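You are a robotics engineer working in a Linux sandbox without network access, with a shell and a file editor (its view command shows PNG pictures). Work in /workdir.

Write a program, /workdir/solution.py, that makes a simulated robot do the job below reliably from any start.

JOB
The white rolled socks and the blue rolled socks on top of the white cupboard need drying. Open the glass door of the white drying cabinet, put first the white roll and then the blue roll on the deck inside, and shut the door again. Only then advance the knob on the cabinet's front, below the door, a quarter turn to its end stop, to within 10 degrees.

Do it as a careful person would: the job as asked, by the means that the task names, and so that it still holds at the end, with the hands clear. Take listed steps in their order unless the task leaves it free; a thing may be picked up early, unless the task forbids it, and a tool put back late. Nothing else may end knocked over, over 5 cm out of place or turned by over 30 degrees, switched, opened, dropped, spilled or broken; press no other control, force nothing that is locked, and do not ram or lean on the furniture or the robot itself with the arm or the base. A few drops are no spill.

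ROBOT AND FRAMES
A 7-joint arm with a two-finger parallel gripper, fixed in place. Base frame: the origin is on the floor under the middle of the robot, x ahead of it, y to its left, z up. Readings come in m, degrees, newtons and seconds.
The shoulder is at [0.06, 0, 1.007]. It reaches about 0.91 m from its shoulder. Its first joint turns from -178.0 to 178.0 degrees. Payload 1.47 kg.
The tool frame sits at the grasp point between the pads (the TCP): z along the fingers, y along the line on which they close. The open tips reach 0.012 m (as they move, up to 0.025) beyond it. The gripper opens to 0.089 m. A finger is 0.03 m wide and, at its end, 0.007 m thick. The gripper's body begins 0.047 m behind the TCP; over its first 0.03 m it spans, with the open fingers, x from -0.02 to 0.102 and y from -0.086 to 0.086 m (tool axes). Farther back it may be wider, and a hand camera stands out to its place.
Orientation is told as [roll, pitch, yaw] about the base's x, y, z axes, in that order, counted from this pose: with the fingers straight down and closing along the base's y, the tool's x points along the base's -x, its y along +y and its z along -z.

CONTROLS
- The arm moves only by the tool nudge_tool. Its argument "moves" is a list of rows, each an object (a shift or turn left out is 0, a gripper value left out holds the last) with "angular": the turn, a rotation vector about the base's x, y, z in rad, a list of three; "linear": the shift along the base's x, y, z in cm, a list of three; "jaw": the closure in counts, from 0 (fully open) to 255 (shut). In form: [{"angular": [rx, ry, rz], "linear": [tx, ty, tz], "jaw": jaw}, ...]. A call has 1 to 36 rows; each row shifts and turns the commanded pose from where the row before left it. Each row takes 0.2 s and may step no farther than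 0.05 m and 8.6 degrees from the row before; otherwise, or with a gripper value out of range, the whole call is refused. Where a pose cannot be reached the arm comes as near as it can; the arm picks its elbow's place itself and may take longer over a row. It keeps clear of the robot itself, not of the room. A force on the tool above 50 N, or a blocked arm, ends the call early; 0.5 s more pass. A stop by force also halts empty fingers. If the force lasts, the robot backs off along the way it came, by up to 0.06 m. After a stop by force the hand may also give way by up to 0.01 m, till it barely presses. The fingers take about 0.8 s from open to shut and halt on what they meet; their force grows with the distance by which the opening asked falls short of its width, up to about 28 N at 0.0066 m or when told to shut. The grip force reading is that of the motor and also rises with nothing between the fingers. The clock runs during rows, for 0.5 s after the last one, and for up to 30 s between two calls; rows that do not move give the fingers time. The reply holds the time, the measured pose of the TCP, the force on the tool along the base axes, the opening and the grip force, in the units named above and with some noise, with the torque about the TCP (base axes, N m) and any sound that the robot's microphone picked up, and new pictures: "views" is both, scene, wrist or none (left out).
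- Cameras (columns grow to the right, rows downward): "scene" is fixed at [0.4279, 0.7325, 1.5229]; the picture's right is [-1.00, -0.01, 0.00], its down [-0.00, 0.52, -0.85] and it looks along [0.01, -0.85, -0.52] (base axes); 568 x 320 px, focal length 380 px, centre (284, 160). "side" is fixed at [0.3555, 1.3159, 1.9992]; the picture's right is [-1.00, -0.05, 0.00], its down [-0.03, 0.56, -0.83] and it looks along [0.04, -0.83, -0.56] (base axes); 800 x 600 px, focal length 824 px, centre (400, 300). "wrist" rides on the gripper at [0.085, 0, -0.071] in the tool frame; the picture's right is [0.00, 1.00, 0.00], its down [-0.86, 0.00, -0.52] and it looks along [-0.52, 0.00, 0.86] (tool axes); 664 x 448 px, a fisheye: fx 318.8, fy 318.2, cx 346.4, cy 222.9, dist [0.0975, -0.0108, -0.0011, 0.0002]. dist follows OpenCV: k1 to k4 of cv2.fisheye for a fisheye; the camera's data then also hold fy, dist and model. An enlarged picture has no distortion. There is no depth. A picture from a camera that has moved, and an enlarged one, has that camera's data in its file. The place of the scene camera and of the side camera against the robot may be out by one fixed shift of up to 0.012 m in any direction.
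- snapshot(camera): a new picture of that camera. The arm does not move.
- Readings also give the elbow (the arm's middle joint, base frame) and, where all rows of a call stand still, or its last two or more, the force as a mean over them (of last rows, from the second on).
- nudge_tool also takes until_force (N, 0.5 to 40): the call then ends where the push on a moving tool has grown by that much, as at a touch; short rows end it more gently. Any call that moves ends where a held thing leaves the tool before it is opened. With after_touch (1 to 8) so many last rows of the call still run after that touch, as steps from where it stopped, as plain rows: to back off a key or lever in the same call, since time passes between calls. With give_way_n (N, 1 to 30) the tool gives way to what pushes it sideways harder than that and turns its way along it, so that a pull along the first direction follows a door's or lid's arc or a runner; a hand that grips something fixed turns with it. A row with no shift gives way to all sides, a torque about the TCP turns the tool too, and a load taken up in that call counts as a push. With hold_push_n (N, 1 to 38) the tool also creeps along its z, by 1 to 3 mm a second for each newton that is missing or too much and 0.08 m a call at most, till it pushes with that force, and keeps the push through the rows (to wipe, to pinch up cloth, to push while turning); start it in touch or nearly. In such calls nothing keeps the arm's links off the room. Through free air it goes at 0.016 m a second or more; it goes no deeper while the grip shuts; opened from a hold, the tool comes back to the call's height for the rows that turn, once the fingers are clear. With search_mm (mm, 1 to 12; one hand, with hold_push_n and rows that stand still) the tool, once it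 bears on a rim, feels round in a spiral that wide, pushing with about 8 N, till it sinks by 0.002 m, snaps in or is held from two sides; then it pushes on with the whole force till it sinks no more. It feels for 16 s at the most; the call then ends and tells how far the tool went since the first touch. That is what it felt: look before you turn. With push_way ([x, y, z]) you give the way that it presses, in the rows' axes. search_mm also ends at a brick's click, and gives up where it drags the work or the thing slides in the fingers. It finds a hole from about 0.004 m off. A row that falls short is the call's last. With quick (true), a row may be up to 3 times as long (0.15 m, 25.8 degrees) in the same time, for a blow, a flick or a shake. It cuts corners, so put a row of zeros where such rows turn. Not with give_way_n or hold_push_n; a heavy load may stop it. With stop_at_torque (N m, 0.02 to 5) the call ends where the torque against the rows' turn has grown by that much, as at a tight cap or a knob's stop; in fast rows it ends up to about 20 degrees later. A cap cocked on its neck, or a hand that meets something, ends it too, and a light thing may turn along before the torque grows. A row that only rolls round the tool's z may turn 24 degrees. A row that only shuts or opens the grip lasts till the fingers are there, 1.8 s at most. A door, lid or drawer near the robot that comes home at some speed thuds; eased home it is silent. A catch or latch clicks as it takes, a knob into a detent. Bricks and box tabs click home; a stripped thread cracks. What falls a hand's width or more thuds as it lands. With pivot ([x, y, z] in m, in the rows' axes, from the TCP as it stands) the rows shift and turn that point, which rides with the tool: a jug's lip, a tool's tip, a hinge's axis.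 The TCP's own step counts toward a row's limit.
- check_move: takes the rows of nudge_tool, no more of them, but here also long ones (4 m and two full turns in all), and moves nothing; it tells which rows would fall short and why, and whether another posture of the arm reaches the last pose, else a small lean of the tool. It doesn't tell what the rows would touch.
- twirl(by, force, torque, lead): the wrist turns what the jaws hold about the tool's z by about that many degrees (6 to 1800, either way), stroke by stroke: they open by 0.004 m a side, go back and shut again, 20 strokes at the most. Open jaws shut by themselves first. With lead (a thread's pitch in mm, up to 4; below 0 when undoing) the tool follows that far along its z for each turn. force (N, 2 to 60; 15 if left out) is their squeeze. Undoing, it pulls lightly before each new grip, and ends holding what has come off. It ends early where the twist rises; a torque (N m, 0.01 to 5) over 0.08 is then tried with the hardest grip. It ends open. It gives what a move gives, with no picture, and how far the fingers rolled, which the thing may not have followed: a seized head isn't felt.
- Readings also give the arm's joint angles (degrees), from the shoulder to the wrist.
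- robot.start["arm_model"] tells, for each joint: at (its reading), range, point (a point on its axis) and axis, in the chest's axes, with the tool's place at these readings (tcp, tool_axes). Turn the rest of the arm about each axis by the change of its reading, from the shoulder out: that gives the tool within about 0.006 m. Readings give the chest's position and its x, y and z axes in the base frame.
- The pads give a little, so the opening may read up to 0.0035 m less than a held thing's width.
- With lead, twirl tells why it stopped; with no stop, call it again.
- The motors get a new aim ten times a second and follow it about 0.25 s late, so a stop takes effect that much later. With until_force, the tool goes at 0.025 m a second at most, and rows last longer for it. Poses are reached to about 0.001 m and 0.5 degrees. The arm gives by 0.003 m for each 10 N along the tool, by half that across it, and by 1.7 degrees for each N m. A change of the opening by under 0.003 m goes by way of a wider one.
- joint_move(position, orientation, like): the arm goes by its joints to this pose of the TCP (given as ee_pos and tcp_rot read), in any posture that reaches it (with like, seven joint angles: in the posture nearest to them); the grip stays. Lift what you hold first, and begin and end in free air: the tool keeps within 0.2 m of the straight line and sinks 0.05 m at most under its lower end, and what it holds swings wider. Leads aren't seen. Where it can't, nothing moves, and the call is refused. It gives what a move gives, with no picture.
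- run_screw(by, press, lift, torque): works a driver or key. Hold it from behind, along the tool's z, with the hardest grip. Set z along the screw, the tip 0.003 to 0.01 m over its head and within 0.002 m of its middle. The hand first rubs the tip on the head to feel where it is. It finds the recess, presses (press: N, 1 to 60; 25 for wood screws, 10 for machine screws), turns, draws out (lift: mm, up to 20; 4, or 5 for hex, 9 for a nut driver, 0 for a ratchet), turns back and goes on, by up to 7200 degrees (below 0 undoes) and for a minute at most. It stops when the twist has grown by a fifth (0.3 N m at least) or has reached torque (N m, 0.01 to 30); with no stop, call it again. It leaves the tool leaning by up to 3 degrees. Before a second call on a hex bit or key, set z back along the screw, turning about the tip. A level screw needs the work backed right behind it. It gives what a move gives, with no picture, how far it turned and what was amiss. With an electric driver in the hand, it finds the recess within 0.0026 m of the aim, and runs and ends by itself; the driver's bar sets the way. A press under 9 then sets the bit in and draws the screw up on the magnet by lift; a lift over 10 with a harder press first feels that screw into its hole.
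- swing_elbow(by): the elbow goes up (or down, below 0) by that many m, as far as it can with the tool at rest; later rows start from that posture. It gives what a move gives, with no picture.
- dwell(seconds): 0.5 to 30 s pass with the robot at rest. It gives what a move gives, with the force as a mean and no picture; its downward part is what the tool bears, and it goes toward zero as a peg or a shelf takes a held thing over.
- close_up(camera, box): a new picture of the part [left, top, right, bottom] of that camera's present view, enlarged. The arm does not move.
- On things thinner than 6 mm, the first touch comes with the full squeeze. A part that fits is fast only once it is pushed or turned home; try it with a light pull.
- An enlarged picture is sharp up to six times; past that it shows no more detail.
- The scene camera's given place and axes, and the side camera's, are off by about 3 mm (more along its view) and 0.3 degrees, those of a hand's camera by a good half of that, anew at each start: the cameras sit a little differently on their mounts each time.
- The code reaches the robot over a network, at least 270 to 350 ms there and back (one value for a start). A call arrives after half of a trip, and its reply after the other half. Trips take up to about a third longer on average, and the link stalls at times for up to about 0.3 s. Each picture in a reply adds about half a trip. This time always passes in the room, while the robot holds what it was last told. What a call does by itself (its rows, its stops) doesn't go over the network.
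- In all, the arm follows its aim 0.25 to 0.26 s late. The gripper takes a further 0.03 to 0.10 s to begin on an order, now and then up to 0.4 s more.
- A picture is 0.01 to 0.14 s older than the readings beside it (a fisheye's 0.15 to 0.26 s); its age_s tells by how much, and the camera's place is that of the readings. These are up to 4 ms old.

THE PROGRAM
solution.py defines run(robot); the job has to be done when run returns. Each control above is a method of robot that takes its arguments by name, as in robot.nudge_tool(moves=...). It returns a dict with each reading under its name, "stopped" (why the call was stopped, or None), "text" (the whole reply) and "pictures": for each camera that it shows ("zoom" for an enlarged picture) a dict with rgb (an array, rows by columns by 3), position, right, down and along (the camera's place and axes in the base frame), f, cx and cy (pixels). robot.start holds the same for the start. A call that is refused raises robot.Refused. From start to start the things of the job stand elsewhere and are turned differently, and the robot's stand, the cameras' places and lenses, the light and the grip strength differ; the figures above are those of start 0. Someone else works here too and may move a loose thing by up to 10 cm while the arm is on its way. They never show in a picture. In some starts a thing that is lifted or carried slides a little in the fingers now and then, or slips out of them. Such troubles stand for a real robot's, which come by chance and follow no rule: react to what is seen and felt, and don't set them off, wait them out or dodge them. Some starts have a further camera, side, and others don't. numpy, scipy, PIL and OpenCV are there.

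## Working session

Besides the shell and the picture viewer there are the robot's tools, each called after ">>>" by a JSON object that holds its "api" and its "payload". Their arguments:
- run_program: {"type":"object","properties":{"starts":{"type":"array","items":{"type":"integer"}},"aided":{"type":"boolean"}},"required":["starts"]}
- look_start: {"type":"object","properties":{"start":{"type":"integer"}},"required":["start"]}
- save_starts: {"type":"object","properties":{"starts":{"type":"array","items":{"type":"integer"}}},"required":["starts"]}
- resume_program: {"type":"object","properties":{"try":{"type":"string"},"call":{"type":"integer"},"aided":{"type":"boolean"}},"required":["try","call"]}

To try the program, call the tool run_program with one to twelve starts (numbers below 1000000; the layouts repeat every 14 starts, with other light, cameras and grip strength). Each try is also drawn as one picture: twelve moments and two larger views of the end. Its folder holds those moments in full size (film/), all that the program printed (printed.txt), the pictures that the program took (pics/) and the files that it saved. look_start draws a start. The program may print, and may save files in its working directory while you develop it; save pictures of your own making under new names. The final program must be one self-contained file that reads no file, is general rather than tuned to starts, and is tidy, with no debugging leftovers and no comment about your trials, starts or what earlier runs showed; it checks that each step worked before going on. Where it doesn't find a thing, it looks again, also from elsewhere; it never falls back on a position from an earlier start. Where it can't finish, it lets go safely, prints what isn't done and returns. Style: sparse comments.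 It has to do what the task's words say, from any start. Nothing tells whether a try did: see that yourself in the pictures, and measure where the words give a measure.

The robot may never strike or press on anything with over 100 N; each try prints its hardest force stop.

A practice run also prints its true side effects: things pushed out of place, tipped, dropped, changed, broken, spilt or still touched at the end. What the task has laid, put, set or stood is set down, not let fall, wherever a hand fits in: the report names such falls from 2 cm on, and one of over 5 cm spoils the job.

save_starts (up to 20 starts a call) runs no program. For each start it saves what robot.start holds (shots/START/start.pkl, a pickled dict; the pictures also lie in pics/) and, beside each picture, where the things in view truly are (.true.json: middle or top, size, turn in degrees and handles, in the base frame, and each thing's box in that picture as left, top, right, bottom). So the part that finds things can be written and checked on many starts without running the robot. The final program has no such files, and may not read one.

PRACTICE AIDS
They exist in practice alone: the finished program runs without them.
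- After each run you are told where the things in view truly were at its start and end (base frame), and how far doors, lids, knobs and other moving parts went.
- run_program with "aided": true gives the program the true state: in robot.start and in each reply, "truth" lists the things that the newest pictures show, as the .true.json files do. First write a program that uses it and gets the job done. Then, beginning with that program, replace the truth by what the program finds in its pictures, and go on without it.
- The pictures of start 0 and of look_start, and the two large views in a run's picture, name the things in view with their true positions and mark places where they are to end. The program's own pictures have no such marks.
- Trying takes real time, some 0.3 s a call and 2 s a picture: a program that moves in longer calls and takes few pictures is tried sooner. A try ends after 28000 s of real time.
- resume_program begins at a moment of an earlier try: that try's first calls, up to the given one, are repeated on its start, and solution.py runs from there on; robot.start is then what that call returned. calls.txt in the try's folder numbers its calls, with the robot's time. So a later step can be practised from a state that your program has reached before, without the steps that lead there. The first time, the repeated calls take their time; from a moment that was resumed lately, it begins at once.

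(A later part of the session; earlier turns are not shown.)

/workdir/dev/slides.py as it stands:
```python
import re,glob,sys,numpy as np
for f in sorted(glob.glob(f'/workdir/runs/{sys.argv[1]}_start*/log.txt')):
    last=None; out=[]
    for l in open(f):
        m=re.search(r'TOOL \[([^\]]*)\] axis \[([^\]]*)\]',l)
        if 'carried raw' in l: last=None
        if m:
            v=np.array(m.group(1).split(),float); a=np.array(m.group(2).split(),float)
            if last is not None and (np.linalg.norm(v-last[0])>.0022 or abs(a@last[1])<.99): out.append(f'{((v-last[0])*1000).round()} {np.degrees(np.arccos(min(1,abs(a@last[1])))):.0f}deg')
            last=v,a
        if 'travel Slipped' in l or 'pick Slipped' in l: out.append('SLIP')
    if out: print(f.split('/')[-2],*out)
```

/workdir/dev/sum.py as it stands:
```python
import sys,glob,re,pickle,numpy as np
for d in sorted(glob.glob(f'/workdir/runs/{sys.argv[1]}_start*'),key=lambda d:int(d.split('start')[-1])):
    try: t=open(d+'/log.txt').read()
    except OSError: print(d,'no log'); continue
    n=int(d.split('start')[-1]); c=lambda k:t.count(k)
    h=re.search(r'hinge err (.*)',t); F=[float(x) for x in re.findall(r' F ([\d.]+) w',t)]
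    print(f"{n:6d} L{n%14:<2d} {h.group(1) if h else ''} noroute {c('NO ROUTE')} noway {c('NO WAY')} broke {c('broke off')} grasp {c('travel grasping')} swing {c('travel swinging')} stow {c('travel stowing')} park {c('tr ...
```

>>> {"api": "run_program", "payload": {"starts": [90,104,99,93,94,97,102,103,91,100,101,96], "aided": true}}

```text
start 90: the program ran to its end; ended at 435 s after 154 calls; force stops 0; side effects: none; picture: runs/018_start90/film.png
truly, at the start (base frame, m): shoe dryer door middle [0.836, 0.225, 0.985], turned to 0.0 degrees (shut 0.0, open 110.0); rolled socks middle [0.775, 0.544, 0.83], turned 95.0 degrees; shoe dryer top [0.953, 0.36, 0.864], turned -45.0 degrees; rolled socks middle [0.501, 0.551, 0.83], turned -41.0 degrees; shoe dryer knob middle [0.869, 0.172, 0.829], turned to 0.0 degrees (shut 0.0, open 90.0)
truly, at the end (base frame, m): shoe dryer door middle [0.836, 0.225, 0.985], turned to 0.0 degrees (shut 0.0, open 110.0); rolled socks middle [0.933, 0.244, 0.894], turned 61.0 degrees; rolled socks middle [0.865, 0.315, 0.894], turned 33.0 degrees; shoe dryer knob middle [0.869, 0.172, 0.829], turned to 90.0 degrees (shut 0.0, open 90.0)
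truly, parts that move: shoe dryer door turns from 0 (shut) to 110 (open) degrees: 0 at the start, 0 to 106.5 on the way, 0 at the end; shoe dryer knob turns from 0 (shut) to 90 (open) degrees: 0 at the start, 0 to 90 on the way, 90 at the end; shoe dryer fan turns from 0 (shut) to 360 (open) degrees: -0 at the start, -0 to -0 on the way, -0 at the end; top right shoe care cupboard drawer slides from 0 (shut) to 348 (open) mm: 0 at the start, 0 to 0 on the way, 0 at the end; shoe care cupboard door turns from 0 (shut) to 108 (open) degrees: 0 at the start, 0 to 0 on the way, 0 at the end; top left shoe care cupboard drawer slides from 0 (shut) to 348 (open) mm: 0 at the start, 0 to 0 on the way, 0 at the end; dampness needle turns from 0 (shut) to 64 (open) degrees: -0 at the start, -0 to -0 on the way, -0 at the end
Both rolls are on the deck, the door is shut and the knob is at its end stop.

start 104: the program ran to its end; ended at 219 s after 76 calls; force stops 0; side effects: none; picture: runs/018_start104/film.png
truly, at the start (base frame, m): shoe dryer door middle [0.836, 0.225, 0.985], turned to 0.0 degrees (shut 0.0, open 110.0); rolled socks middle [0.776, 0.544, 0.83], turned 95.0 degrees; shoe dryer top [0.953, 0.359, 0.864], turned -45.0 degrees; rolled socks middle [0.501, 0.551, 0.83], turned -41.0 degrees; shoe dryer knob middle [0.869, 0.172, 0.829], turned to 0.0 degrees (shut 0.0, open 90.0)
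truly, at the end (base frame, m): shoe dryer door middle [0.546, 0.256, 0.985], turned to 106.4 degrees (shut 0.0, open 110.0); rolled socks middle [0.78, 0.475, 0.83], turned 45.0 degrees; shoe dryer top [0.953, 0.359, 0.864], turned -45.0 degrees; rolled socks middle [0.501, 0.551, 0.83], turned -41.0 degrees; shoe dryer knob middle [0.869, 0.172, 0.829], turned to 0.0 degrees (shut 0.0, open 90.0)
truly, parts that move: shoe dryer door turns from 0 (shut) to 110 (open) degrees: 0 at the start, 0 to 106.4 on the way, 106.4 at the end; shoe dryer knob turns from 0 (shut) to 90 (open) degrees: 0 at the start, 0 to 0 on the way, 0 at the end; shoe dryer fan turns from 0 (shut) to 360 (open) degrees: -0 at the start, -0 to -0 on the way, -0 at the end; top right shoe care cupboard drawer slides from 0 (shut) to 348 (open) mm: 0 at the start, 0 to 0 on the way, 0 at the end; shoe care cupboard door turns from 0 (shut) to 108 (open) degrees: 0 at the start, 0 to 0 on the way, 0 at the end
Stopped: the white roll is out of reach. Not done: put the white roll on the deck; put the blue roll on the deck; shut the door; turn the knob.

start 99: the program ran to its end; ended at 225 s after 77 calls; force stops 0; side effects: none; picture: runs/018_start99/film.png
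truly, at the start (base frame, m): shoe dryer door middle [0.836, 0.296, 0.985], turned to 0.0 degrees (shut 0.0, open 110.0); rolled socks middle [0.576, 0.636, 0.83], turned 90.0 degrees; rolled socks middle [0.723, 0.772, 0.83], turned -140.0 degrees; shoe dryer knob middle [0.869, 0.243, 0.829], turned to 0.0 degrees (shut 0.0, open 90.0)
truly, at the end (base frame, m): shoe dryer door middle [0.546, 0.328, 0.985], turned to 106.5 degrees (shut 0.0, open 110.0); rolled socks middle [0.917, 0.33, 0.894], turned 42.0 degrees; shoe dryer top [0.953, 0.43, 0.864], turned -45.0 degrees; rolled socks middle [0.723, 0.772, 0.83], turned -140.0 degrees; shoe dryer knob middle [0.869, 0.243, 0.829], turned to 0.0 degrees (shut 0.0, open 90.0)
truly, parts that move: shoe dryer door turns from 0 (shut) to 110 (open) degrees: 0 at the start, 0 to 106.5 on the way, 106.5 at the end; shoe dryer knob turns from 0 (shut) to 90 (open) degrees: 0 at the start, 0 to 0 on the way, 0 at the end; top right shoe care cupboard drawer slides from 0 (shut) to 348 (open) mm: 0 at the start, 0 to 0 on the way, 0 at the end; top left shoe care cupboard drawer slides from 0 (shut) to 348 (open) mm: 0 at the start, 0 to 0 on the way, 0 at the end; shoe care cupboard door turns from 0 (shut) to 108 (open) degrees: 0 at the start, 0 to 0 on the way, 0 at the end; shoe dryer fan turns from 0 (shut) to 360 (open) degrees: 0 at the start, 0 to 0 on the way, 0 at the end
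Stopped: the blue roll is out of reach. Not done: put the blue roll on the deck; shut the door; turn the knob.

start 93: the program ran to its end; ended at 436 s after 161 calls; force stops 0; side effects: none; picture: runs/018_start93/film.png
truly, at the start (base frame, m): shoe dryer door middle [0.836, 0.225, 0.985], turned to 0.0 degrees (shut 0.0, open 110.0); rolled socks middle [0.59, 0.547, 0.83], turned -82.0 degrees; rolled socks middle [0.732, 0.623, 0.83], turned -138.0 degrees; shoe dryer knob middle [0.869, 0.172, 0.829], turned to 0.0 degrees (shut 0.0, open 90.0)
truly, at the end (base frame, m): shoe dryer door middle [0.836, 0.225, 0.985], turned to 0.0 degrees (shut 0.0, open 110.0); rolled socks middle [0.934, 0.255, 0.894], turned -156.0 degrees; shoe dryer top [0.953, 0.36, 0.864], turned -45.0 degrees; rolled socks middle [0.862, 0.314, 0.894], turned -136.0 degrees; shoe dryer knob middle [0.869, 0.172, 0.829], turned to 90.0 degrees (shut 0.0, open 90.0)
truly, parts that move: shoe dryer door turns from 0 (shut) to 110 (open) degrees: 0 at the start, 0 to 106.2 on the way, 0 at the end; shoe dryer knob turns from 0 (shut) to 90 (open) degrees: 0 at the start, 0 to 90 on the way, 90 at the end; top left shoe care cupboard drawer slides from 0 (shut) to 348 (open) mm: 0 at the start, 0 to 0 on the way, 0 at the end; shoe care cupboard door turns from 0 (shut) to 108 (open) degrees: 0 at the start, 0 to 0 on the way, 0 at the end; top right shoe care cupboard drawer slides from 0 (shut) to 348 (open) mm: 0 at the start, 0 to 0 on the way, 0 at the end; shoe dryer fan turns from 0 (shut) to 360 (open) degrees: -0 at the start, -0 to -0 on the way, -0 at the end; dampness needle turns from 0 (shut) to 64 (open) degrees: -0 at the start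, -0 to -0 on the way, -0 at the end
Both rolls are on the deck, the door is shut and the knob is at its end stop.

start 94: the program ran to its end; ended at 390 s after 140 calls; force stops 0; side effects: none; picture: runs/018_start94/film.png
truly, at the start (base frame, m): shoe dryer door middle [0.836, 0.225, 0.985], turned to 0.0 degrees (shut 0.0, open 110.0); rolled socks middle [0.498, 0.567, 0.83], turned -75.0 degrees; rolled socks middle [0.716, 0.635, 0.83], turned 79.0 degrees; shoe dryer knob middle [0.869, 0.172, 0.829], turned to 0.0 degrees (shut 0.0, open 90.0)
truly, at the end (base frame, m): shoe dryer door middle [0.836, 0.226, 0.985], turned to 0.0 degrees (shut 0.0, open 110.0); rolled socks middle [0.934, 0.243, 0.894], turned -124.0 degrees; shoe dryer top [0.953, 0.36, 0.864], turned -45.0 degrees; rolled socks middle [0.873, 0.311, 0.894], turned 66.0 degrees; shoe dryer knob middle [0.869, 0.172, 0.829], turned to 90.0 degrees (shut 0.0, open 90.0)
truly, parts that move: shoe dryer door turns from 0 (shut) to 110 (open) degrees: 0 at the start, 0 to 106.6 on the way, 0 at the end; shoe dryer knob turns from 0 (shut) to 90 (open) degrees: 0 at the start, 0 to 90 on the way, 90 at the end; top right shoe care cupboard drawer slides from 0 (shut) to 348 (open) mm: 0 at the start, 0 to 0 on the way, 0 at the end; top left shoe care cupboard drawer slides from 0 (shut) to 348 (open) mm: 0 at the start, 0 to 0 on the way, 0 at the end; shoe care cupboard door turns from 0 (shut) to 108 (open) degrees: 0 at the start, 0 to 0 on the way, 0 at the end; shoe dryer fan turns from 0 (shut) to 360 (open) degrees: 0 at the start, 0 to 0 on the way, 0 at the end; dampness needle turns from 0 (shut) to 64 (open) degrees: -0 at the start, -0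 to -0 on the way, -0 at the end
Both rolls are on the deck, the door is shut and the knob is at its end stop.

start 97: the program ran to its end; ended at 456 s after 154 calls; force stops 0; side effects: none; picture: runs/018_start97/film.png
truly, at the start (base frame, m): shoe dryer door middle [0.836, 0.225, 0.985], turned to 0.0 degrees (shut 0.0, open 110.0); rolled socks middle [0.565, 0.637, 0.83], turned 122.0 degrees; rolled socks middle [0.746, 0.613, 0.83], turned -119.0 degrees; shoe dryer knob middle [0.869, 0.172, 0.829], turned to 0.0 degrees (shut 0.0, open 90.0)
truly, at the end (base frame, m): shoe dryer door middle [0.836, 0.225, 0.985], turned to 0.0 degrees (shut 0.0, open 110.0); rolled socks middle [0.931, 0.249, 0.894], turned 36.0 degrees; shoe dryer top [0.953, 0.36, 0.864], turned -45.0 degrees; rolled socks middle [0.862, 0.335, 0.894], turned -124.0 degrees; shoe dryer knob middle [0.869, 0.172, 0.829], turned to 90.0 degrees (shut 0.0, open 90.0)
truly, parts that move: shoe dryer door turns from 0 (shut) to 110 (open) degrees: 0 at the start, 0 to 106.9 on the way, 0 at the end; shoe dryer knob turns from 0 (shut) to 90 (open) degrees: 0 at the start, 0 to 90 on the way, 90 at the end; top right shoe care cupboard drawer slides from 0 (shut) to 348 (open) mm: 0 at the start, 0 to 0 on the way, 0 at the end; shoe dryer fan turns from 0 (shut) to 360 (open) degrees: -0 at the start, -0 to -0 on the way, -0 at the end; top left shoe care cupboard drawer slides from 0 (shut) to 348 (open) mm: 0 at the start, 0 to 0 on the way, 0 at the end; dampness needle turns from 0 (shut) to 64 (open) degrees: -0 at the start, -0 to -0 on the way, -0 at the end
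Both rolls are on the deck, the door is shut and the knob is at its end stop.

start 102: the program ran to its end; ended at 437 s after 143 calls; force stops 0; side effects: none; picture: runs/018_start102/film.png
truly, at the start (base frame, m): shoe dryer door middle [0.582, 0.501, 0.985], turned to 0.0 degrees (shut 0.0, open 110.0); rolled socks middle [0.3, 0.501, 0.83], turned -22.0 degrees; shoe dryer top [0.57, 0.678, 0.864], turned 0.0 degrees; rolled socks middle [0.324, 0.655, 0.83], turned -127.0 degrees; shoe dryer knob middle [0.643, 0.486, 0.829], turned to 0.0 degrees (shut 0.0, open 90.0); brown polish lid middle [-0.071, 0.515, 0.819], turned 0.0 degrees; brown shoe polish tin middle [-0.071, 0.515, 0.81], turned 0.0 degrees
truly, at the end (base frame, m): shoe dryer door middle [0.582, 0.501, 0.985], turned to 0.0 degrees (shut 0.0, open 110.0); rolled socks middle [0.639, 0.6, 0.894], turned 77.0 degrees; shoe dryer top [0.57, 0.678, 0.864], turned 0.0 degrees; rolled socks middle [0.541, 0.589, 0.894], turned -82.0 degrees; shoe dryer knob middle [0.643, 0.486, 0.829], turned to 90.0 degrees (shut 0.0, open 90.0)
truly, parts that move: shoe dryer door turns from 0 (shut) to 110 (open) degrees: 0 at the start, 0 to 105.5 on the way, 0 at the end; shoe dryer knob turns from 0 (shut) to 90 (open) degrees: 0 at the start, 0 to 90 on the way, 90 at the end; top right shoe care cupboard drawer slides from 0 (shut) to 348 (open) mm: 0 at the start, 0 to 0 on the way, 0 at the end; top left shoe care cupboard drawer slides from 0 (shut) to 348 (open) mm: 0 at the start, 0 to 0 on the way, 0 at the end; shoe care cupboard door turns from 0 (shut) to 108 (open) degrees: 0 at the start, 0 to 0 on the way, 0 at the end; shoe dryer fan turns from 0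 (shut) to 360 (open) degrees: 0 at the start, 0 to 0 on the way, 0 at the end; dampness needle turns from 0 (shut) to 64 (open) degrees: -0 at the start, -0 to -0 on the way, -0 at the end
Both rolls are on the deck, the door is shut and the knob is at its end stop.

start 103: the program ran to its end; ended at 418 s after 145 calls; force stops 0; side effects: none; picture: runs/018_start103/film.png
truly, at the start (base frame, m): shoe dryer door middle [0.601, -0.382, 0.985], turned to 0.0 degrees (shut 0.0, open 110.0); rolled socks middle [0.697, -0.133, 0.83], turned -1.0 degrees; shoe dryer top [0.778, -0.37, 0.864], turned -90.0 degrees; rolled socks middle [0.613, 0.036, 0.83], turned -98.0 degrees; shoe dryer knob middle [0.586, -0.443, 0.829], turned to 0.0 degrees (shut 0.0, open 90.0)
truly, at the end (base frame, m): shoe dryer door middle [0.601, -0.382, 0.985], turned to 0.0 degrees (shut 0.0, open 110.0); rolled socks middle [0.709, -0.442, 0.894], turned -1.0 degrees; rolled socks middle [0.696, -0.352, 0.894], turned -2.0 degrees; shoe dryer knob middle [0.586, -0.443, 0.829], turned to 90.0 degrees (shut 0.0, open 90.0)
truly, parts that move: shoe dryer door turns from 0 (shut) to 110 (open) degrees: 0 at the start, 0 to 105.9 on the way, 0 at the end; shoe dryer knob turns from 0 (shut) to 90 (open) degrees: 0 at the start, 0 to 90 on the way, 90 at the end; top right shoe care cupboard drawer slides from 0 (shut) to 348 (open) mm: 0 at the start, 0 to 0 on the way, 0 at the end; shoe dryer fan turns from 0 (shut) to 360 (open) degrees: 0 at the start, 0 to 0 on the way, 0 at the end; shoe care cupboard door turns from 0 (shut) to 108 (open) degrees: 0 at the start, 0 to 0 on the way, 0 at the end; top left shoe care cupboard drawer slides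 from 0 (shut) to 348 (open) mm: 0 at the start, 0 to 0 on the way, 0 at the end; dampness needle turns from 0 (shut) to 64 (open) degrees: -0 at the start, -0 to -0 on the way, -0 at the end
Both rolls are on the deck, the door is shut and the knob is at its end stop.

start 91: the program ran to its end; ended at 401 s after 141 calls; force stops 0; side effects: none; picture: runs/018_start91/film.png
truly, at the start (base frame, m): shoe dryer door middle [0.532, 0.451, 0.985], turned to 0.0 degrees (shut 0.0, open 110.0); rolled socks middle [0.122, 0.611, 0.83], turned 87.0 degrees; shoe dryer top [0.52, 0.628, 0.864], turned 0.0 degrees; rolled socks middle [0.019, 0.555, 0.83], turned -10.0 degrees; shoe dryer knob middle [0.593, 0.436, 0.829], turned to 0.0 degrees (shut 0.0, open 90.0)
truly, at the end (base frame, m): shoe dryer door middle [0.532, 0.451, 0.985], turned to 0.0 degrees (shut 0.0, open 110.0); rolled socks middle [0.57, 0.56, 0.895], turned 77.0 degrees; rolled socks middle [0.467, 0.547, 0.894], turned -78.0 degrees; shoe dryer knob middle [0.593, 0.436, 0.829], turned to 90.0 degrees (shut 0.0, open 90.0)
truly, parts that move: shoe dryer door turns from 0 (shut) to 110 (open) degrees: 0 at the start, 0 to 106.1 on the way, 0 at the end; shoe dryer knob turns from 0 (shut) to 90 (open) degrees: 0 at the start, 0 to 90 on the way, 90 at the end; top right shoe care cupboard drawer slides from 0 (shut) to 348 (open) mm: 0 at the start, 0 to 0 on the way, 0 at the end; shoe care cupboard door turns from 0 (shut) to 108 (open) degrees: 0 at the start, 0 to 0 on the way, 0 at the end; top left shoe care cupboard drawer slides from 0 (shut) to 348 (open) mm: 0 at the start, 0 to 0 on the way, 0 at the end; shoe dryer fan turns from 0 (shut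) to 360 (open) degrees: -0 at the start, -0 to -0 on the way, -0 at the end; dampness needle turns from 0 (shut) to 64 (open) degrees: -0 at the start, -0 to -0 on the way, -0 at the end
Both rolls are on the deck, the door is shut and the knob is at its end stop.

start 100: the program ran to its end; ended at 410 s after 145 calls; force stops 0; side effects: none; picture: runs/018_start100/film.png
truly, at the start (base frame, m): shoe dryer door middle [0.695, 0.155, 0.985], turned to 0.0 degrees (shut 0.0, open 110.0); rolled socks middle [0.484, 0.391, 0.83], turned -24.0 degrees; shoe dryer top [0.812, 0.289, 0.864], turned -45.0 degrees; rolled socks middle [0.518, 0.543, 0.83], turned 130.0 degrees; shoe dryer knob middle [0.728, 0.101, 0.829], turned to 0.0 degrees (shut 0.0, open 90.0)
truly, at the end (base frame, m): shoe dryer door middle [0.695, 0.155, 0.985], turned to 0.0 degrees (shut 0.0, open 110.0); rolled socks middle [0.798, 0.186, 0.894], turned 30.0 degrees; rolled socks middle [0.72, 0.252, 0.894], turned -131.0 degrees; shoe dryer knob middle [0.728, 0.101, 0.829], turned to 90.0 degrees (shut 0.0, open 90.0)
truly, parts that move: shoe dryer door turns from 0 (shut) to 110 (open) degrees: 0 at the start, 0 to 106 on the way, 0 at the end; shoe dryer knob turns from 0 (shut) to 90 (open) degrees: 0 at the start, 0 to 90 on the way, 90 at the end; top right shoe care cupboard drawer slides from 0 (shut) to 348 (open) mm: 0 at the start, 0 to 0 on the way, 0 at the end; top left shoe care cupboard drawer slides from 0 (shut) to 348 (open) mm: 0 at the start, 0 to 0 on the way, 0 at the end; shoe care cupboard door turns from 0 (shut) to 108 (open) degrees: 0 at the start, 0 to 0 on the way, 0 at the end; shoe dryer fan turns from 0 (shut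) to 360 (open) degrees: -0 at the start, -0 to -0 on the way, -0 at the end; dampness needle turns from 0 (shut) to 64 (open) degrees: -0 at the start, -0 to -0 on the way, -0 at the end
Both rolls are on the deck, the door is shut and the knob is at its end stop.

start 101: the program ran to its end; ended at 398 s after 142 calls; force stops 0; side effects: none; picture: runs/018_start101/film.png
truly, at the start (base frame, m): shoe dryer door middle [0.651, -0.382, 0.985], turned to 0.0 degrees (shut 0.0, open 110.0); rolled socks middle [0.657, 0.101, 0.83], turned 77.0 degrees; shoe dryer top [0.828, -0.37, 0.864], turned -90.0 degrees; rolled socks middle [0.654, -0.068, 0.83], turned 82.0 degrees; shoe dryer knob middle [0.636, -0.443, 0.829], turned to 0.0 degrees (shut 0.0, open 90.0)
truly, at the end (base frame, m): shoe dryer door middle [0.651, -0.382, 0.985], turned to 0.0 degrees (shut 0.0, open 110.0); rolled socks middle [0.731, -0.452, 0.894], turned 148.0 degrees; shoe dryer top [0.828, -0.37, 0.864], turned -90.0 degrees; rolled socks middle [0.739, -0.341, 0.894], turned 176.0 degrees; shoe dryer knob middle [0.636, -0.443, 0.829], turned to 90.0 degrees (shut 0.0, open 90.0)
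truly, parts that move: shoe dryer door turns from 0 (shut) to 110 (open) degrees: 0 at the start, 0 to 106.1 on the way, 0 at the end; shoe dryer knob turns from 0 (shut) to 90 (open) degrees: 0 at the start, 0 to 90 on the way, 90 at the end; top right shoe care cupboard drawer slides from 0 (shut) to 348 (open) mm: 0 at the start, 0 to 0 on the way, 0 at the end; top left shoe care cupboard drawer slides from 0 (shut) to 348 (open) mm: 0 at the start, 0 to 0 on the way, 0 at the end; shoe care cupboard door turns from 0 (shut) to 108 (open) degrees: 0 at the start, 0 to 0 on the way, 0 at the end; shoe dryer fan turns from 0 (shut) to 360 (open) degrees: -0 at the start, -0 to -0 on the way, -0 at the end; dampness needle turns from 0 (shut) to 64 (open) degrees: -0 at the start, -0 to -0 on the way, -0 at the end
Both rolls are on the deck, the door is shut and the knob is at its end stop.

start 96: the program ran to its end; ended at 450 s after 166 calls; force stops 0; side effects: none; picture: runs/018_start96/film.png
truly, at the start (base frame, m): shoe dryer door middle [0.695, -0.128, 0.985], turned to 0.0 degrees (shut 0.0, open 110.0); rolled socks middle [0.439, 0.234, 0.83], turned 11.0 degrees; shoe dryer top [0.812, 0.006, 0.864], turned -45.0 degrees; rolled socks middle [0.629, 0.147, 0.83], turned 50.0 degrees; shoe dryer knob middle [0.728, -0.181, 0.829], turned to 0.0 degrees (shut 0.0, open 90.0)
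truly, at the end (base frame, m): shoe dryer door middle [0.695, -0.128, 0.985], turned to 0.0 degrees (shut 0.0, open 110.0); rolled socks middle [0.801, -0.096, 0.894], turned 39.0 degrees; shoe dryer top [0.812, 0.006, 0.864], turned -45.0 degrees; rolled socks middle [0.711, -0.023, 0.895], turned 58.0 degrees; shoe dryer knob middle [0.727, -0.181, 0.829], turned to 90.0 degrees (shut 0.0, open 90.0)
truly, parts that move: shoe dryer door turns from 0 (shut) to 110 (open) degrees: 0 at the start, 0 to 106.9 on the way, 0 at the end; shoe dryer knob turns from 0 (shut) to 90 (open) degrees: 0 at the start, 0 to 90 on the way, 90 at the end; top right shoe care cupboard drawer slides from 0 (shut) to 348 (open) mm: 0 at the start, 0 to 0 on the way, 0 at the end; shoe dryer fan turns from 0 (shut) to 360 (open) degrees: -0 at the start, -0 to -0 on the way, 0 at the end; top left shoe care cupboard drawer slides from 0 (shut) to 348 (open) mm: 0 at the start, 0 to 0 on the way, 0 at the end; shoe care cupboard door turns from 0 (shut) to 108 (open) degrees: 0 at the start, 0 to 0 on the way, 0 at the end; dampness needle turns from 0 (shut) to 64 (open) degrees: -0 at the start, -0 to -0 on the way, -0 at the end
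Both rolls are on the deck, the door is shut and the knob is at its end stop.
```

```bash
cd /workdir; python dev/sum.py 018; grep -v '^ *\. search' runs/018_start104/log.txt | cut -c1-200
```

```text
    90 L6  [-0.  0.  0.] yaw 45.10 noroute 0 noway 5 broke 1 grasp 3 swing 4 stow 2 park 0 knob 1 looks 2 slip 0 unseen 0 Fmax 3.4 real 536 robot 435.2
    91 L7  [-0.001  0.001  0.   ] yaw 89.92 noroute 3 noway 0 broke 0 grasp 2 swing 4 stow 2 park 0 knob 1 looks 2 slip 0 unseen 0 Fmax 3.1 real 492 robot 400.4
    93 L9  [0.    0.001 0.   ] yaw 45.00 noroute 0 noway 2 broke 0 grasp 4 swing 4 stow 2 park 1 knob 1 looks 2 slip 0 unseen 0 Fmax 2.8 real 554 robot 435.9
    94 L10 [ 0.    -0.001  0.   ] yaw 45.03 noroute 0 noway 0 broke 0 grasp 3 swing 4 stow 2 park 0 knob 1 looks 2 slip 0 unseen 0 Fmax 3.1 real 475 robot 389.6
    96 L12 [-0.004 -0.003  0.   ] yaw 45.03 noroute 0 noway 0 broke 0 grasp 4 swing 4 stow 2 park 0 knob 1 looks 2 slip 2 unseen 0 Fmax 3.5 real 557 robot 450.1
    97 L13 [-0.003  0.001  0.   ] yaw 44.80 noroute 2 noway 1 broke 0 grasp 3 swing 4 stow 2 park 0 knob 1 looks 2 slip 0 unseen 0 Fmax 2.5 real 552 robot 456.2
    99 L1  [-0.002  0.003  0.   ] yaw 45.12 noroute 0 noway 29 broke 0 grasp 6 swing 2 stow 1 park 0 knob 0 looks 2 slip 0 unseen 0 Fmax 1.0 real 283 robot 224.7
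   100 L2  [-0.002 -0.001  0.   ] yaw 44.84 noroute 0 noway 0 broke 0 grasp 2 swing 4 stow 2 park 0 knob 1 looks 2 slip 0 unseen 0 Fmax 1.1 real 481 robot 409.4
   101 L3  [-0.     0.004  0.   ] yaw -0.06 noroute 0 noway 0 broke 0 grasp 2 swing 4 stow 2 park 0 knob 1 looks 2 slip 0 unseen 0 Fmax 1.6 real 489 robot 397.8
   102 L4  [ 0.001 -0.001  0.   ] yaw 89.87 noroute 4 noway 0 broke 1 grasp 2 swing 4 stow 2 park 0 knob 1 looks 2 slip 0 unseen 0 Fmax 2.4 real 519 robot 437.1
   103 L5  [-0.001  0.     0.   ] yaw -0.14 noroute 2 noway 0 broke 0 grasp 2 swing 4 stow 2 park 0 knob 1 looks 2 slip 0 unseen 0 Fmax 3.4 real 508 robot 417.7
   104 L6  [-0.001 -0.001  0.   ] yaw 44.93 noroute 0 noway 23 broke 0 grasp 5 swing 2 stow 0 park 0 knob 0 looks 2 slip 1 unseen 0 Fmax 1.5 real 290 robot 219.3
find_cabinet @ 0
  . cabinet_guesses ((56.500 [0.707 0.349 0.    0.784]) (56.491 [0.707 0.348 0.    0.785]) (56.487 [0.707 0.348 0.    0.784]))
  measure_cabinet @ 0
    -> travel looking = way q [ 17   7  -3 133  -7 -24   5]
    # 4 truth door 0.0 | roll [0.187 0.09  0.83 ] 50 | roll [-0.003  0.289  0.83 ] -86 | knob 0.0
    . cabinet_pose ([0.703 0.35  0.    0.784] 38.057)
  -> measure_cabinet = True 
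-> find_cabinet = None hinge err [-0.001 -0.001  0.   ] yaw 44.93
prepare @ 4
  find_roll white @ 4
    -> travel looking = way q [ 30   7  14 122   0   7  -2]
    # 7 truth door 0.0 | roll [0.189 0.086 0.83 ] 50 | roll [-0.001  0.285  0.83 ] -86 | knob 0.0
    . fit_roll ([0.186 0.084 0.83 ] 0.839 0.927 1.015)
    -> see_roll white = True [0.186 0.084 0.83 ] 48
  find_roll blue @ 8
    # 9 truth door 0.0 | roll [0.189 0.086 0.83 ] 50 | roll [-0.001  0.285  0.83 ] -86 | knob 0.0
    . fit_roll ([-0.005  0.283  0.83 ] -1.498 0.952 1.013)
    -> see_roll blue = True [-0.005  0.283  0.83 ] -86
  make_ready white @ 10
    -> can_take white ((18 40) 24 0.016) 1.850 = False 
    bring_nearer white @ 10
      pick white ((18 85) 45 0.011) @ 10
        -> jaws 0.089 = 0.089 
        -> travel grasping m = None 
      -> pick = False 
      rake white @ 11
        -> jaws 0 = 0.000 
        -> travel raking m = way q [ 62  63 -46  72  -4  -6  48]
        # 16 t 52.3 F 0.9 w 0.0 stopped in row 11: the force on the tool changed by as much as was asked; the commanded pose now lies on the row's line, as far along as the tool got []
        -> jaws 0.089 = 0.089 
      -> rake = True 
      find_roll white @ 19
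        # 20 truth door 0.0 | roll [0.162 0.105 0.83 ] 21 | roll [-0.001  0.285  0.83 ] -86 | knob 0.0 | fan -0.0 | drawer 0.0
        . fit_roll ([0.162 0.098 0.83 ] 0.360 0.966 0.980)
        -> see_roll white = True [0.162 0.098 0.83 ] 21
    -> bring_nearer = True 
    -> can_take white ((18 40) 24 0.016) 1.850 = True 
  make_ready blue @ 21
    -> can_take blue ((18 40) 24 0.016) 1.850 = True 
swing_door 1.850 @ 21
  -> jaws 0.042 = 0.042 
  -> travel swinging = way q [-45  68  70  84 -23   6 -43]
  # 28 truth door 0.0 | roll [0.162 0.105 0.83 ] 21 | roll [-0.001  0.285  0.83 ] -86 | knob 0.0
  . door_angle -1.0 25.5
  -> see_door = True 
  -> jaws 0 = 0.010 
  -> guide arr arr = True F [-1.413 -0.85   0.6  ]
  -> jaws 0.042 = 0.043 
  # 38 truth door 59.8 | roll [0.162 0.105 0.83 ] 21 | roll [-0.001  0.285  0.83 ] -86 | knob 0.0
  . door_angle 58.5 30.6
  -> see_door = True 
  -> jaws 0.042 = 0.043 
  -> travel swinging = way q [   5  -22    5  143  -50   22 -113]
  # 43 truth door 59.8 | roll [0.162 0.105 0.83 ] 21 | roll [-0.001  0.285  0.83 ] -86 | knob 0.0
  . door_angle 57.5 30.6
  -> see_door = True 
  -> jaws 0 = 0.010 
  -> guide arr arr = True F [-1.627  0.634  0.2  ]
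  -> jaws 0.042 = 0.042 
  # 52 truth door 106.4 | roll [0.162 0.105 0.83 ] 21 | roll [-0.001  0.285  0.83 ] -86 | knob 0.0
  . door_angle 104.8 23.1
  -> see_door = True 
stow white @ 52
  pick white ((18 40) 24 0.016) @ 52
    -> jaws 0.089 = 0.089 
    -> travel grasping m = way q [ 53  52 -10  76  70 -11 -72]
    # 59 truth door 106.4 | roll [0.162 0.105 0.83 ] 21 | roll [-0.001  0.285  0.83 ] -86 | knob 0.0 | fan -0.0 | drawer 0.0
    . fit_roll ([0.163 0.099 0.83 ] 0.358 0.953 1.019)
    -> see_roll white = True [0.163 0.099 0.83 ] 21
    # 62 truth door 106.4 | roll [0.163 0.101 0.83 ] 19 | roll [-0.001  0.285  0.83 ] -86 | knob 0.0 | drawer 0.0 | door 0.0
    . fit_roll ([0.165 0.098 0.83 ] 0.345 0.869 1.022)
    -> between_fingers white = True 
    -> jaws 0 = 0.051 
    . carried raw [ 0.007 -0.007  0.02 ][ 0.586 -0.421  0.693]
  # 65 truth door 106.4 | roll [0.138 0.097 0.884] 19 TOOL [ 0.009 -0.003  0.025] axis [ 0.586 -0.399  0.705] | roll [-0.001  0.285  0.83 ] -86 | knob 0.0 | fan -0.0 | drawer 0.0
  -> pick = True load ([ 0.01  -0.007  0.023] [ 0.605 -0.348  0.716])
  set_down Job @ 65
    # 66 t 190.6 F 1.5 w 0.0 stopped in row 9: the held thing left the tool; the commanded pose is now the measured one []
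    !! travel Slipped()
    !! set_down Slipped()
  -> jaws 0.089 = 0.089 
  find_roll white @ 67
    # 68 truth door 106.4 | roll [0.143 0.034 0.83 ] 0 | roll [-0.001  0.285  0.83 ] -86 | knob 0.0 | fan -0.0
    . fit_roll ([0.144 0.036 0.83 ] -0.013 0.978 1.024)
    -> see_roll white = True [0.144 0.036 0.83 ] -1
  pick white ((18 40) 24 0.016) @ 69
    -> jaws 0.089 = 0.089 
    -> travel grasping m = None 
  -> pick = False 
  bring_nearer white @ 70
    pick white ((18 85) 45 0.011) @ 70
      -> jaws 0.089 = 0.089 
      -> travel grasping m = None 
    -> pick = False 
    rake white @ 71
      -> jaws 0 = 0.000 
      -> travel raking m = None 
    -> rake = False 
    pick white ((12 35) 24 0.004) @ 72
      -> jaws 0.089 = 0.089 
      -> travel grasping m = None 
    -> pick = False 
  -> bring_nearer = False 
  -> can_take white ((18 85) 45 0.011) 1.047 = False 
  -> can_take white ((12 35) 24 0.004) 1.047 = False 
  -> can_move white 1.047 = False 
  !! stow Stuck('the white roll is out of reach')
withdraw @ 73
  -> travel resting = way q [ 65 -30 -14  99 -10  88   7]
real 290 robot 219.3
```

View /workdir/runs/018_start104/film.png

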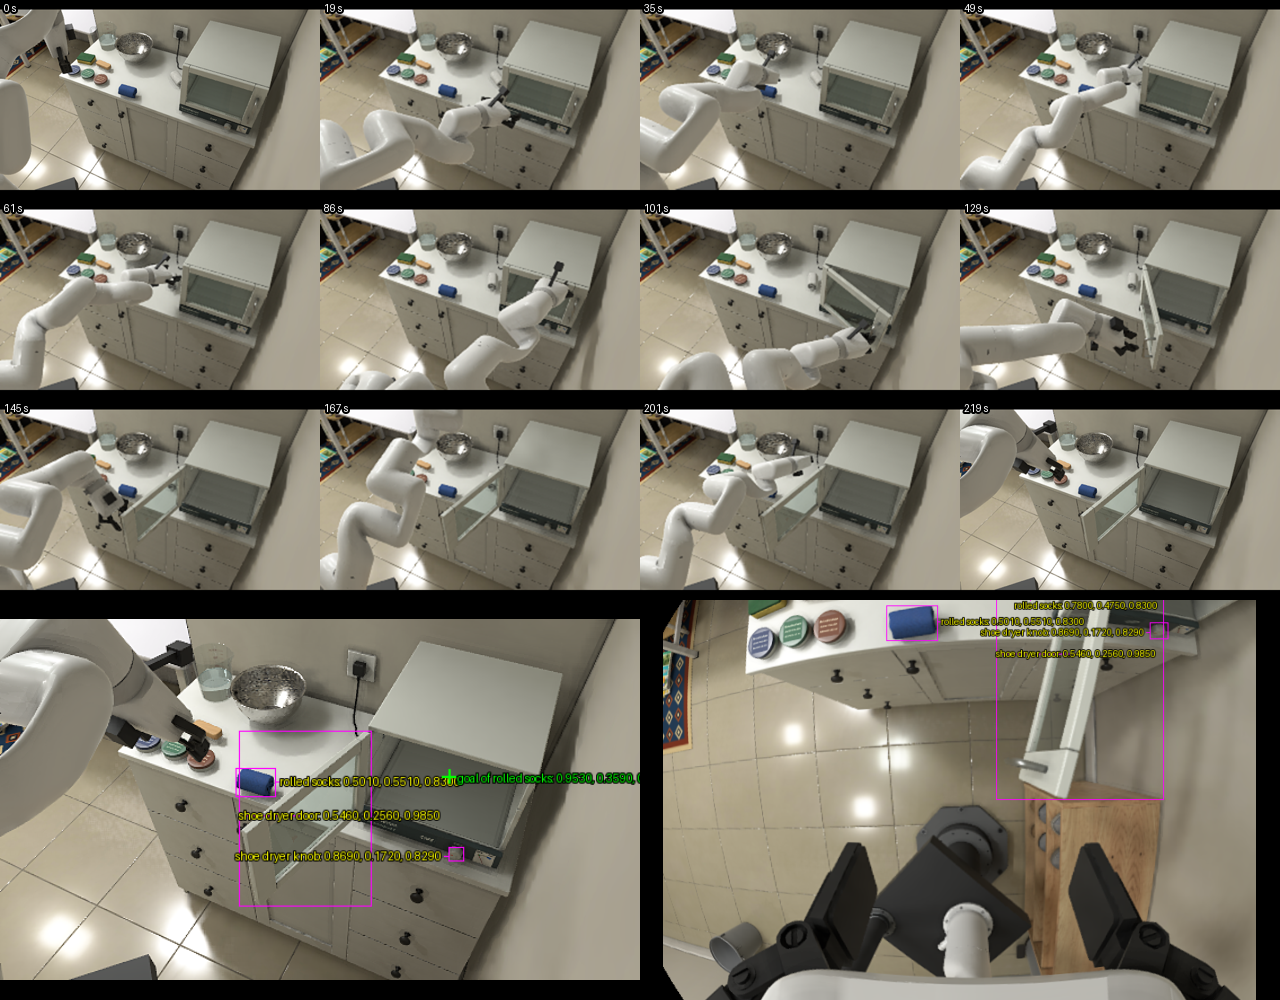

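```bash
cd /workdir; python dev/slides.py 018; python dev/slides.py 013; python dev/slides.py 008; grep -n -B8 -A8 'travel Slipped\|pick Slipped' runs/018_start96/log.txt | cut -c1-220; cat dev/t_rake.py; cat dev/t_sweep.py
```

```text
018_start102 [ 0. -1.  3.] 6deg
018_start104 SLIP
018_start90 [-2. -1.  1.] 9deg [-2.  0.  1.] 2deg
018_start91 [2. 0. 3.] 9deg [0. 1. 4.] 10deg
018_start93 [-2.  2.  2.] 10deg [-3.  2.  3.] 8deg
018_start96 SLIP SLIP [0. 0. 3.] 9deg
018_start97 [-3.  1.  2.] 6deg
018_start99 [ 0. -1.  0.] 9deg
013_start16 [-1.  0.  0.] 9deg
013_start18 [-1. -3.  2.] 9deg
013_start19 [-1.  0. -1.] 11deg
013_start25 SLIP [-6.  1.  1.] 1deg
013_start26 [0. 1. 3.] 9deg [1. 1. 4.] 10deg
008_start4 SLIP
54-    . fit_roll ([0.079 0.25  0.83 ] -0.602 0.909 1.032)
55-    -> between_fingers white = True 
56-    -> jaws 0 = 0.050 
57-    . carried raw [ 0.    -0.002  0.015][ 0.473 -0.158  0.867]
58-  # 50 truth door 106.9 | roll [0.081 0.244 0.881] -44 TOOL [-0.003  0.     0.022] axis [ 0.491 -0.003  0.871] | roll [0.151 0.056 0.83 ] 5 | knob 0.0 | drawer 0.0
59-  -> pick = True load ([ 0.002 -0.002  0.019] [ 0.475 -0.127  0.871])
60-  set_down Job @ 50
61-    # 51 t 140.3 F 0.8 w 0.0 stopped in row 10: the held thing left the tool; the commanded pose is now the measured one []
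62:    !! travel Slipped()
63-    !! set_down Slipped()
64-  -> jaws 0.089 = 0.089 
65-  find_roll white @ 52
66-    # 53 truth door 106.9 | roll [0.11  0.333 0.833] -38 | roll [0.151 0.056 0.83 ] 5 | knob 0.0 | drawer 0.0
67-    . fit_roll ([0.113 0.331 0.83 ] -0.677 0.991 1.031)
68-    -> see_roll white = True [0.113 0.331 0.83 ] -39
69-  pick white ((18 40) 24 0.016) @ 54
70-    -> jaws 0.089 = 0.089 
--
76-    . fit_roll ([0.115 0.33  0.83 ] -0.650 0.864 1.039)
77-    -> between_fingers white = True 
78-    -> jaws 0 = 0.044 
79-    . carried raw [ 0.002 -0.     0.015][0.588 0.097 0.803]
80-  # 63 truth door 106.9 | roll [0.113 0.333 0.889] -34 TOOL [ 0.005 -0.001  0.015] axis [0.595 0.009 0.804] | roll [0.151 0.056 0.83 ] 5 | knob 0.0 | drawer 0.0
81-  -> pick = True load ([0.005 0.    0.019] [0.589 0.077 0.804])
82-  set_down Job @ 63
83-    # 66 t 179.0 F 0.9 w 0.0001 stopped in row 20: the held thing left the tool; the commanded pose is now the measured one ['heard: thud']
84:    !! travel Slipped()
85-    !! set_down Slipped()
86-  -> jaws 0.089 = 0.089 
87-  find_roll white @ 67
88-    # 68 truth door 106.9 | roll [ 0.104 -0.165  1.132] -16 | roll [0.151 0.056 0.83 ] 5 | knob 0.0
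89-    . fit_roll ([ 0.106 -0.16   1.132] -0.274 0.905 1.011)
90-    -> see_roll white = True [ 0.106 -0.16   1.132] -16
91-  pick white ((18 40) 24 0.016) @ 69
92-    -> jaws 0.089 = 0.089 


import time,os
def raking_t(model,centre,yaw,beyond,spin,pullmode):
    radial=unit((centre-model.shoulder)*[1,1,0]); az=np.arctan2(radial[1],radial[0])
    axis=heading(yaw)*np.sign(heading(yaw)@radial); n=np.cross(UP,axis); n*=np.sign(n@radial)
    pull=-n if pullmode==0 else -radial if pullmode==1 else unit(-n-radial)
    def step(dice):
        s,b=dice(-.035,.01),dice(.008,beyond)
        R=aim(az+dice.degrees(-30,30),dice.degrees(12,60),rad(spin))
        c=centre+s[:,None]*axis+b[:,None]*n+.012*UP
        low=.015*abs(R[:,2,0])+.007*abs(R[:,2,1])
        p=c-tip_reach(0)*R[...,2]+low[:,None]*UP
        good=np.linalg.norm(p-model.shoulder,axis=1)<.904
        P=np.concatenate([line(p+.08*UP-.05*radial,p+.04*UP,3),line(p+.04*UP,p,2),line(p,p+.06*pull,3)],1)
        return Ways(P,R,np.where(good,-1.0*b+.2*abs(s+.015),np.inf),s=s,b=b)
    return step
def run(robot):
    wd=watchdog(900); t0=time.time(); np.set_printoptions(precision=3,suppress=True,linewidth=200)
    arm=Arm(robot); m=arm.model
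    def tr(): return robot.snapshot(camera='wrist')['truth']
    th=robot.start['truth']; d=[t for t in th if t['name']=='shoe dryer door'][0]
    m.place([*d['pivot'][:2],0],rad(45))
    def rolls(th): return sorted([(m.from_base(t['centre']),wrap(rad(t['yaw'])-m.yaw,np.pi),t['tilt'],t['size'],t['foot_top_z']) for t in th if t['name']=='rolled socks'],key=lambda r:-r[0][0])
    m.rolls={k:r[:2] for k,r in enumerate(rolls(th))}
    v=int(os.getcwd().split('start')[-1])//14%6 if 'start' in os.getcwd() else os.urandom(1)[0]%6
    beyond,spin,pm=[(.03,0,0),(.03,0,1),(.03,90,0),(.03,-90,0),(.018,0,0),(.03,0,2)][v]
    print('variant',v,beyond,spin,pm,os.getcwd())
    arm.jaws(0)
    for k in range(3):
        c,y=m.rolls[0]
        w=arm.travel(raking_t(m,c,y,beyond,spin,pm),m.without(0))
        if w is None: print('no way'); break
        P,R=w.P[0],w.R[0,0]; tr()
        arm.move(P[:3],R); ok=arm.move(P[4],R,.003,until_force=2); p=arm.pose()[0]; tr()
        print(w.facts,'z',R[:,2],'down',ok,p-P[4],arm.force())
        for i in (5,6,7):
            arm.move(P[i]+p-P[4],R,.005); r=rolls(tr())[0]; print('   ',arm.force(),r[0],round(np.degrees(r[1])),r[2:])
        arm.shift(.05*UP); r=rolls(tr())[0]; print(' ->',r[0],round(np.degrees(r[1])),round(np.linalg.norm(r[0]-m.shoulder),3)); m.rolls[0]=r[:2]
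    print(round(time.time()-t0)); wd.cancel()


import time,os
def run(robot):
    wd=watchdog(900); t0=time.time(); np.set_printoptions(precision=3,suppress=True,linewidth=200)
    arm=Arm(robot); m=arm.model
    def tr(): return robot.snapshot(camera='wrist')['truth']
    th=robot.start['truth']; d=[t for t in th if t['name']=='shoe dryer door'][0]
    m.place([*d['pivot'][:2],0],rad(45))
    def rolls(th): return sorted([(m.from_base(t['centre']),wrap(rad(t['yaw'])-m.yaw,np.pi),t['tilt']) for t in th if t['name']=='rolled socks'],key=lambda r:-r[0][1])
    m.rolls={k:r[:2] for k,r in enumerate(rolls(th))}
    v=int(os.getcwd().split('start')[-1])//14%6
    c,y=m.rolls[0]; out=unit((c-m.shoulder)*[1,1,0]); az=np.arctan2(out[1],out[0])
    axis,across=(w*np.copysign(1,w@out) for w in (heading(y),heading(y+np.pi/2)))
    side=unit(axis-out*(axis@out))
    def say(tag):
        r=rolls(tr())[0]; print(tag,f'F {np.linalg.norm(arm.force()):.1f} w {m.width:.3f} d {(r[0]-c)@out:.3f} side {(r[0]-c)@side:.3f} theta {np.degrees(wrap(r[1]-az,np.pi)):.0f} tilt {r[2]}')
    def goto(p,R):
        def step(dice):
            P=line(p+.07*UP-.03*out+0*dice()[:,None],p+.04*UP+0*dice()[:,None],2)
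            return Ways(P,np.tile(R,(dice.n,1,1)),0*dice())
        w=arm.travel(step,m.without(0),tries=20); assert w is not None
        arm.move(w.P[0],R); arm.move(p,R,.005,until_force=3); say('down')
    if v<4:
        behind,lean,curve=[(-.012,10,50),(-.012,25,40),(-.004,20,50),(-.012,0,30)][v]; print('sweep',behind,lean,curve)
        arm.jaws(0); R=aim(az,rad(26)); p=c-.057*axis+behind*across-.002*UP-tip_reach(0)*R[:,2]; goto(p,R)
        p=p+.007*side
        for k in range(6):
            a=rad(lean+curve*np.sin(np.pi*(k+.5)/6)); p=p+.014*(np.cos(a)*side-np.sin(a)*out); arm.move(p,R,.004,until_force=10); say(k)
    else:
        deep=[.010,.016][v-4]; print('pinch',deep); arm.jaws(.055)
        b=unit(axis+across); R=aim(np.arctan2(b[1],b[0]),rad(26)); p=c-.0425*axis-.023*across+deep*b+.002*UP-tip_reach(.025)*R[:,2]; goto(p,R)
        arm.jaws(0); say('shut')
        for k in range(2): arm.shift(-.025*out+.002*UP,.005); say(k)
    wd.cancel()
```

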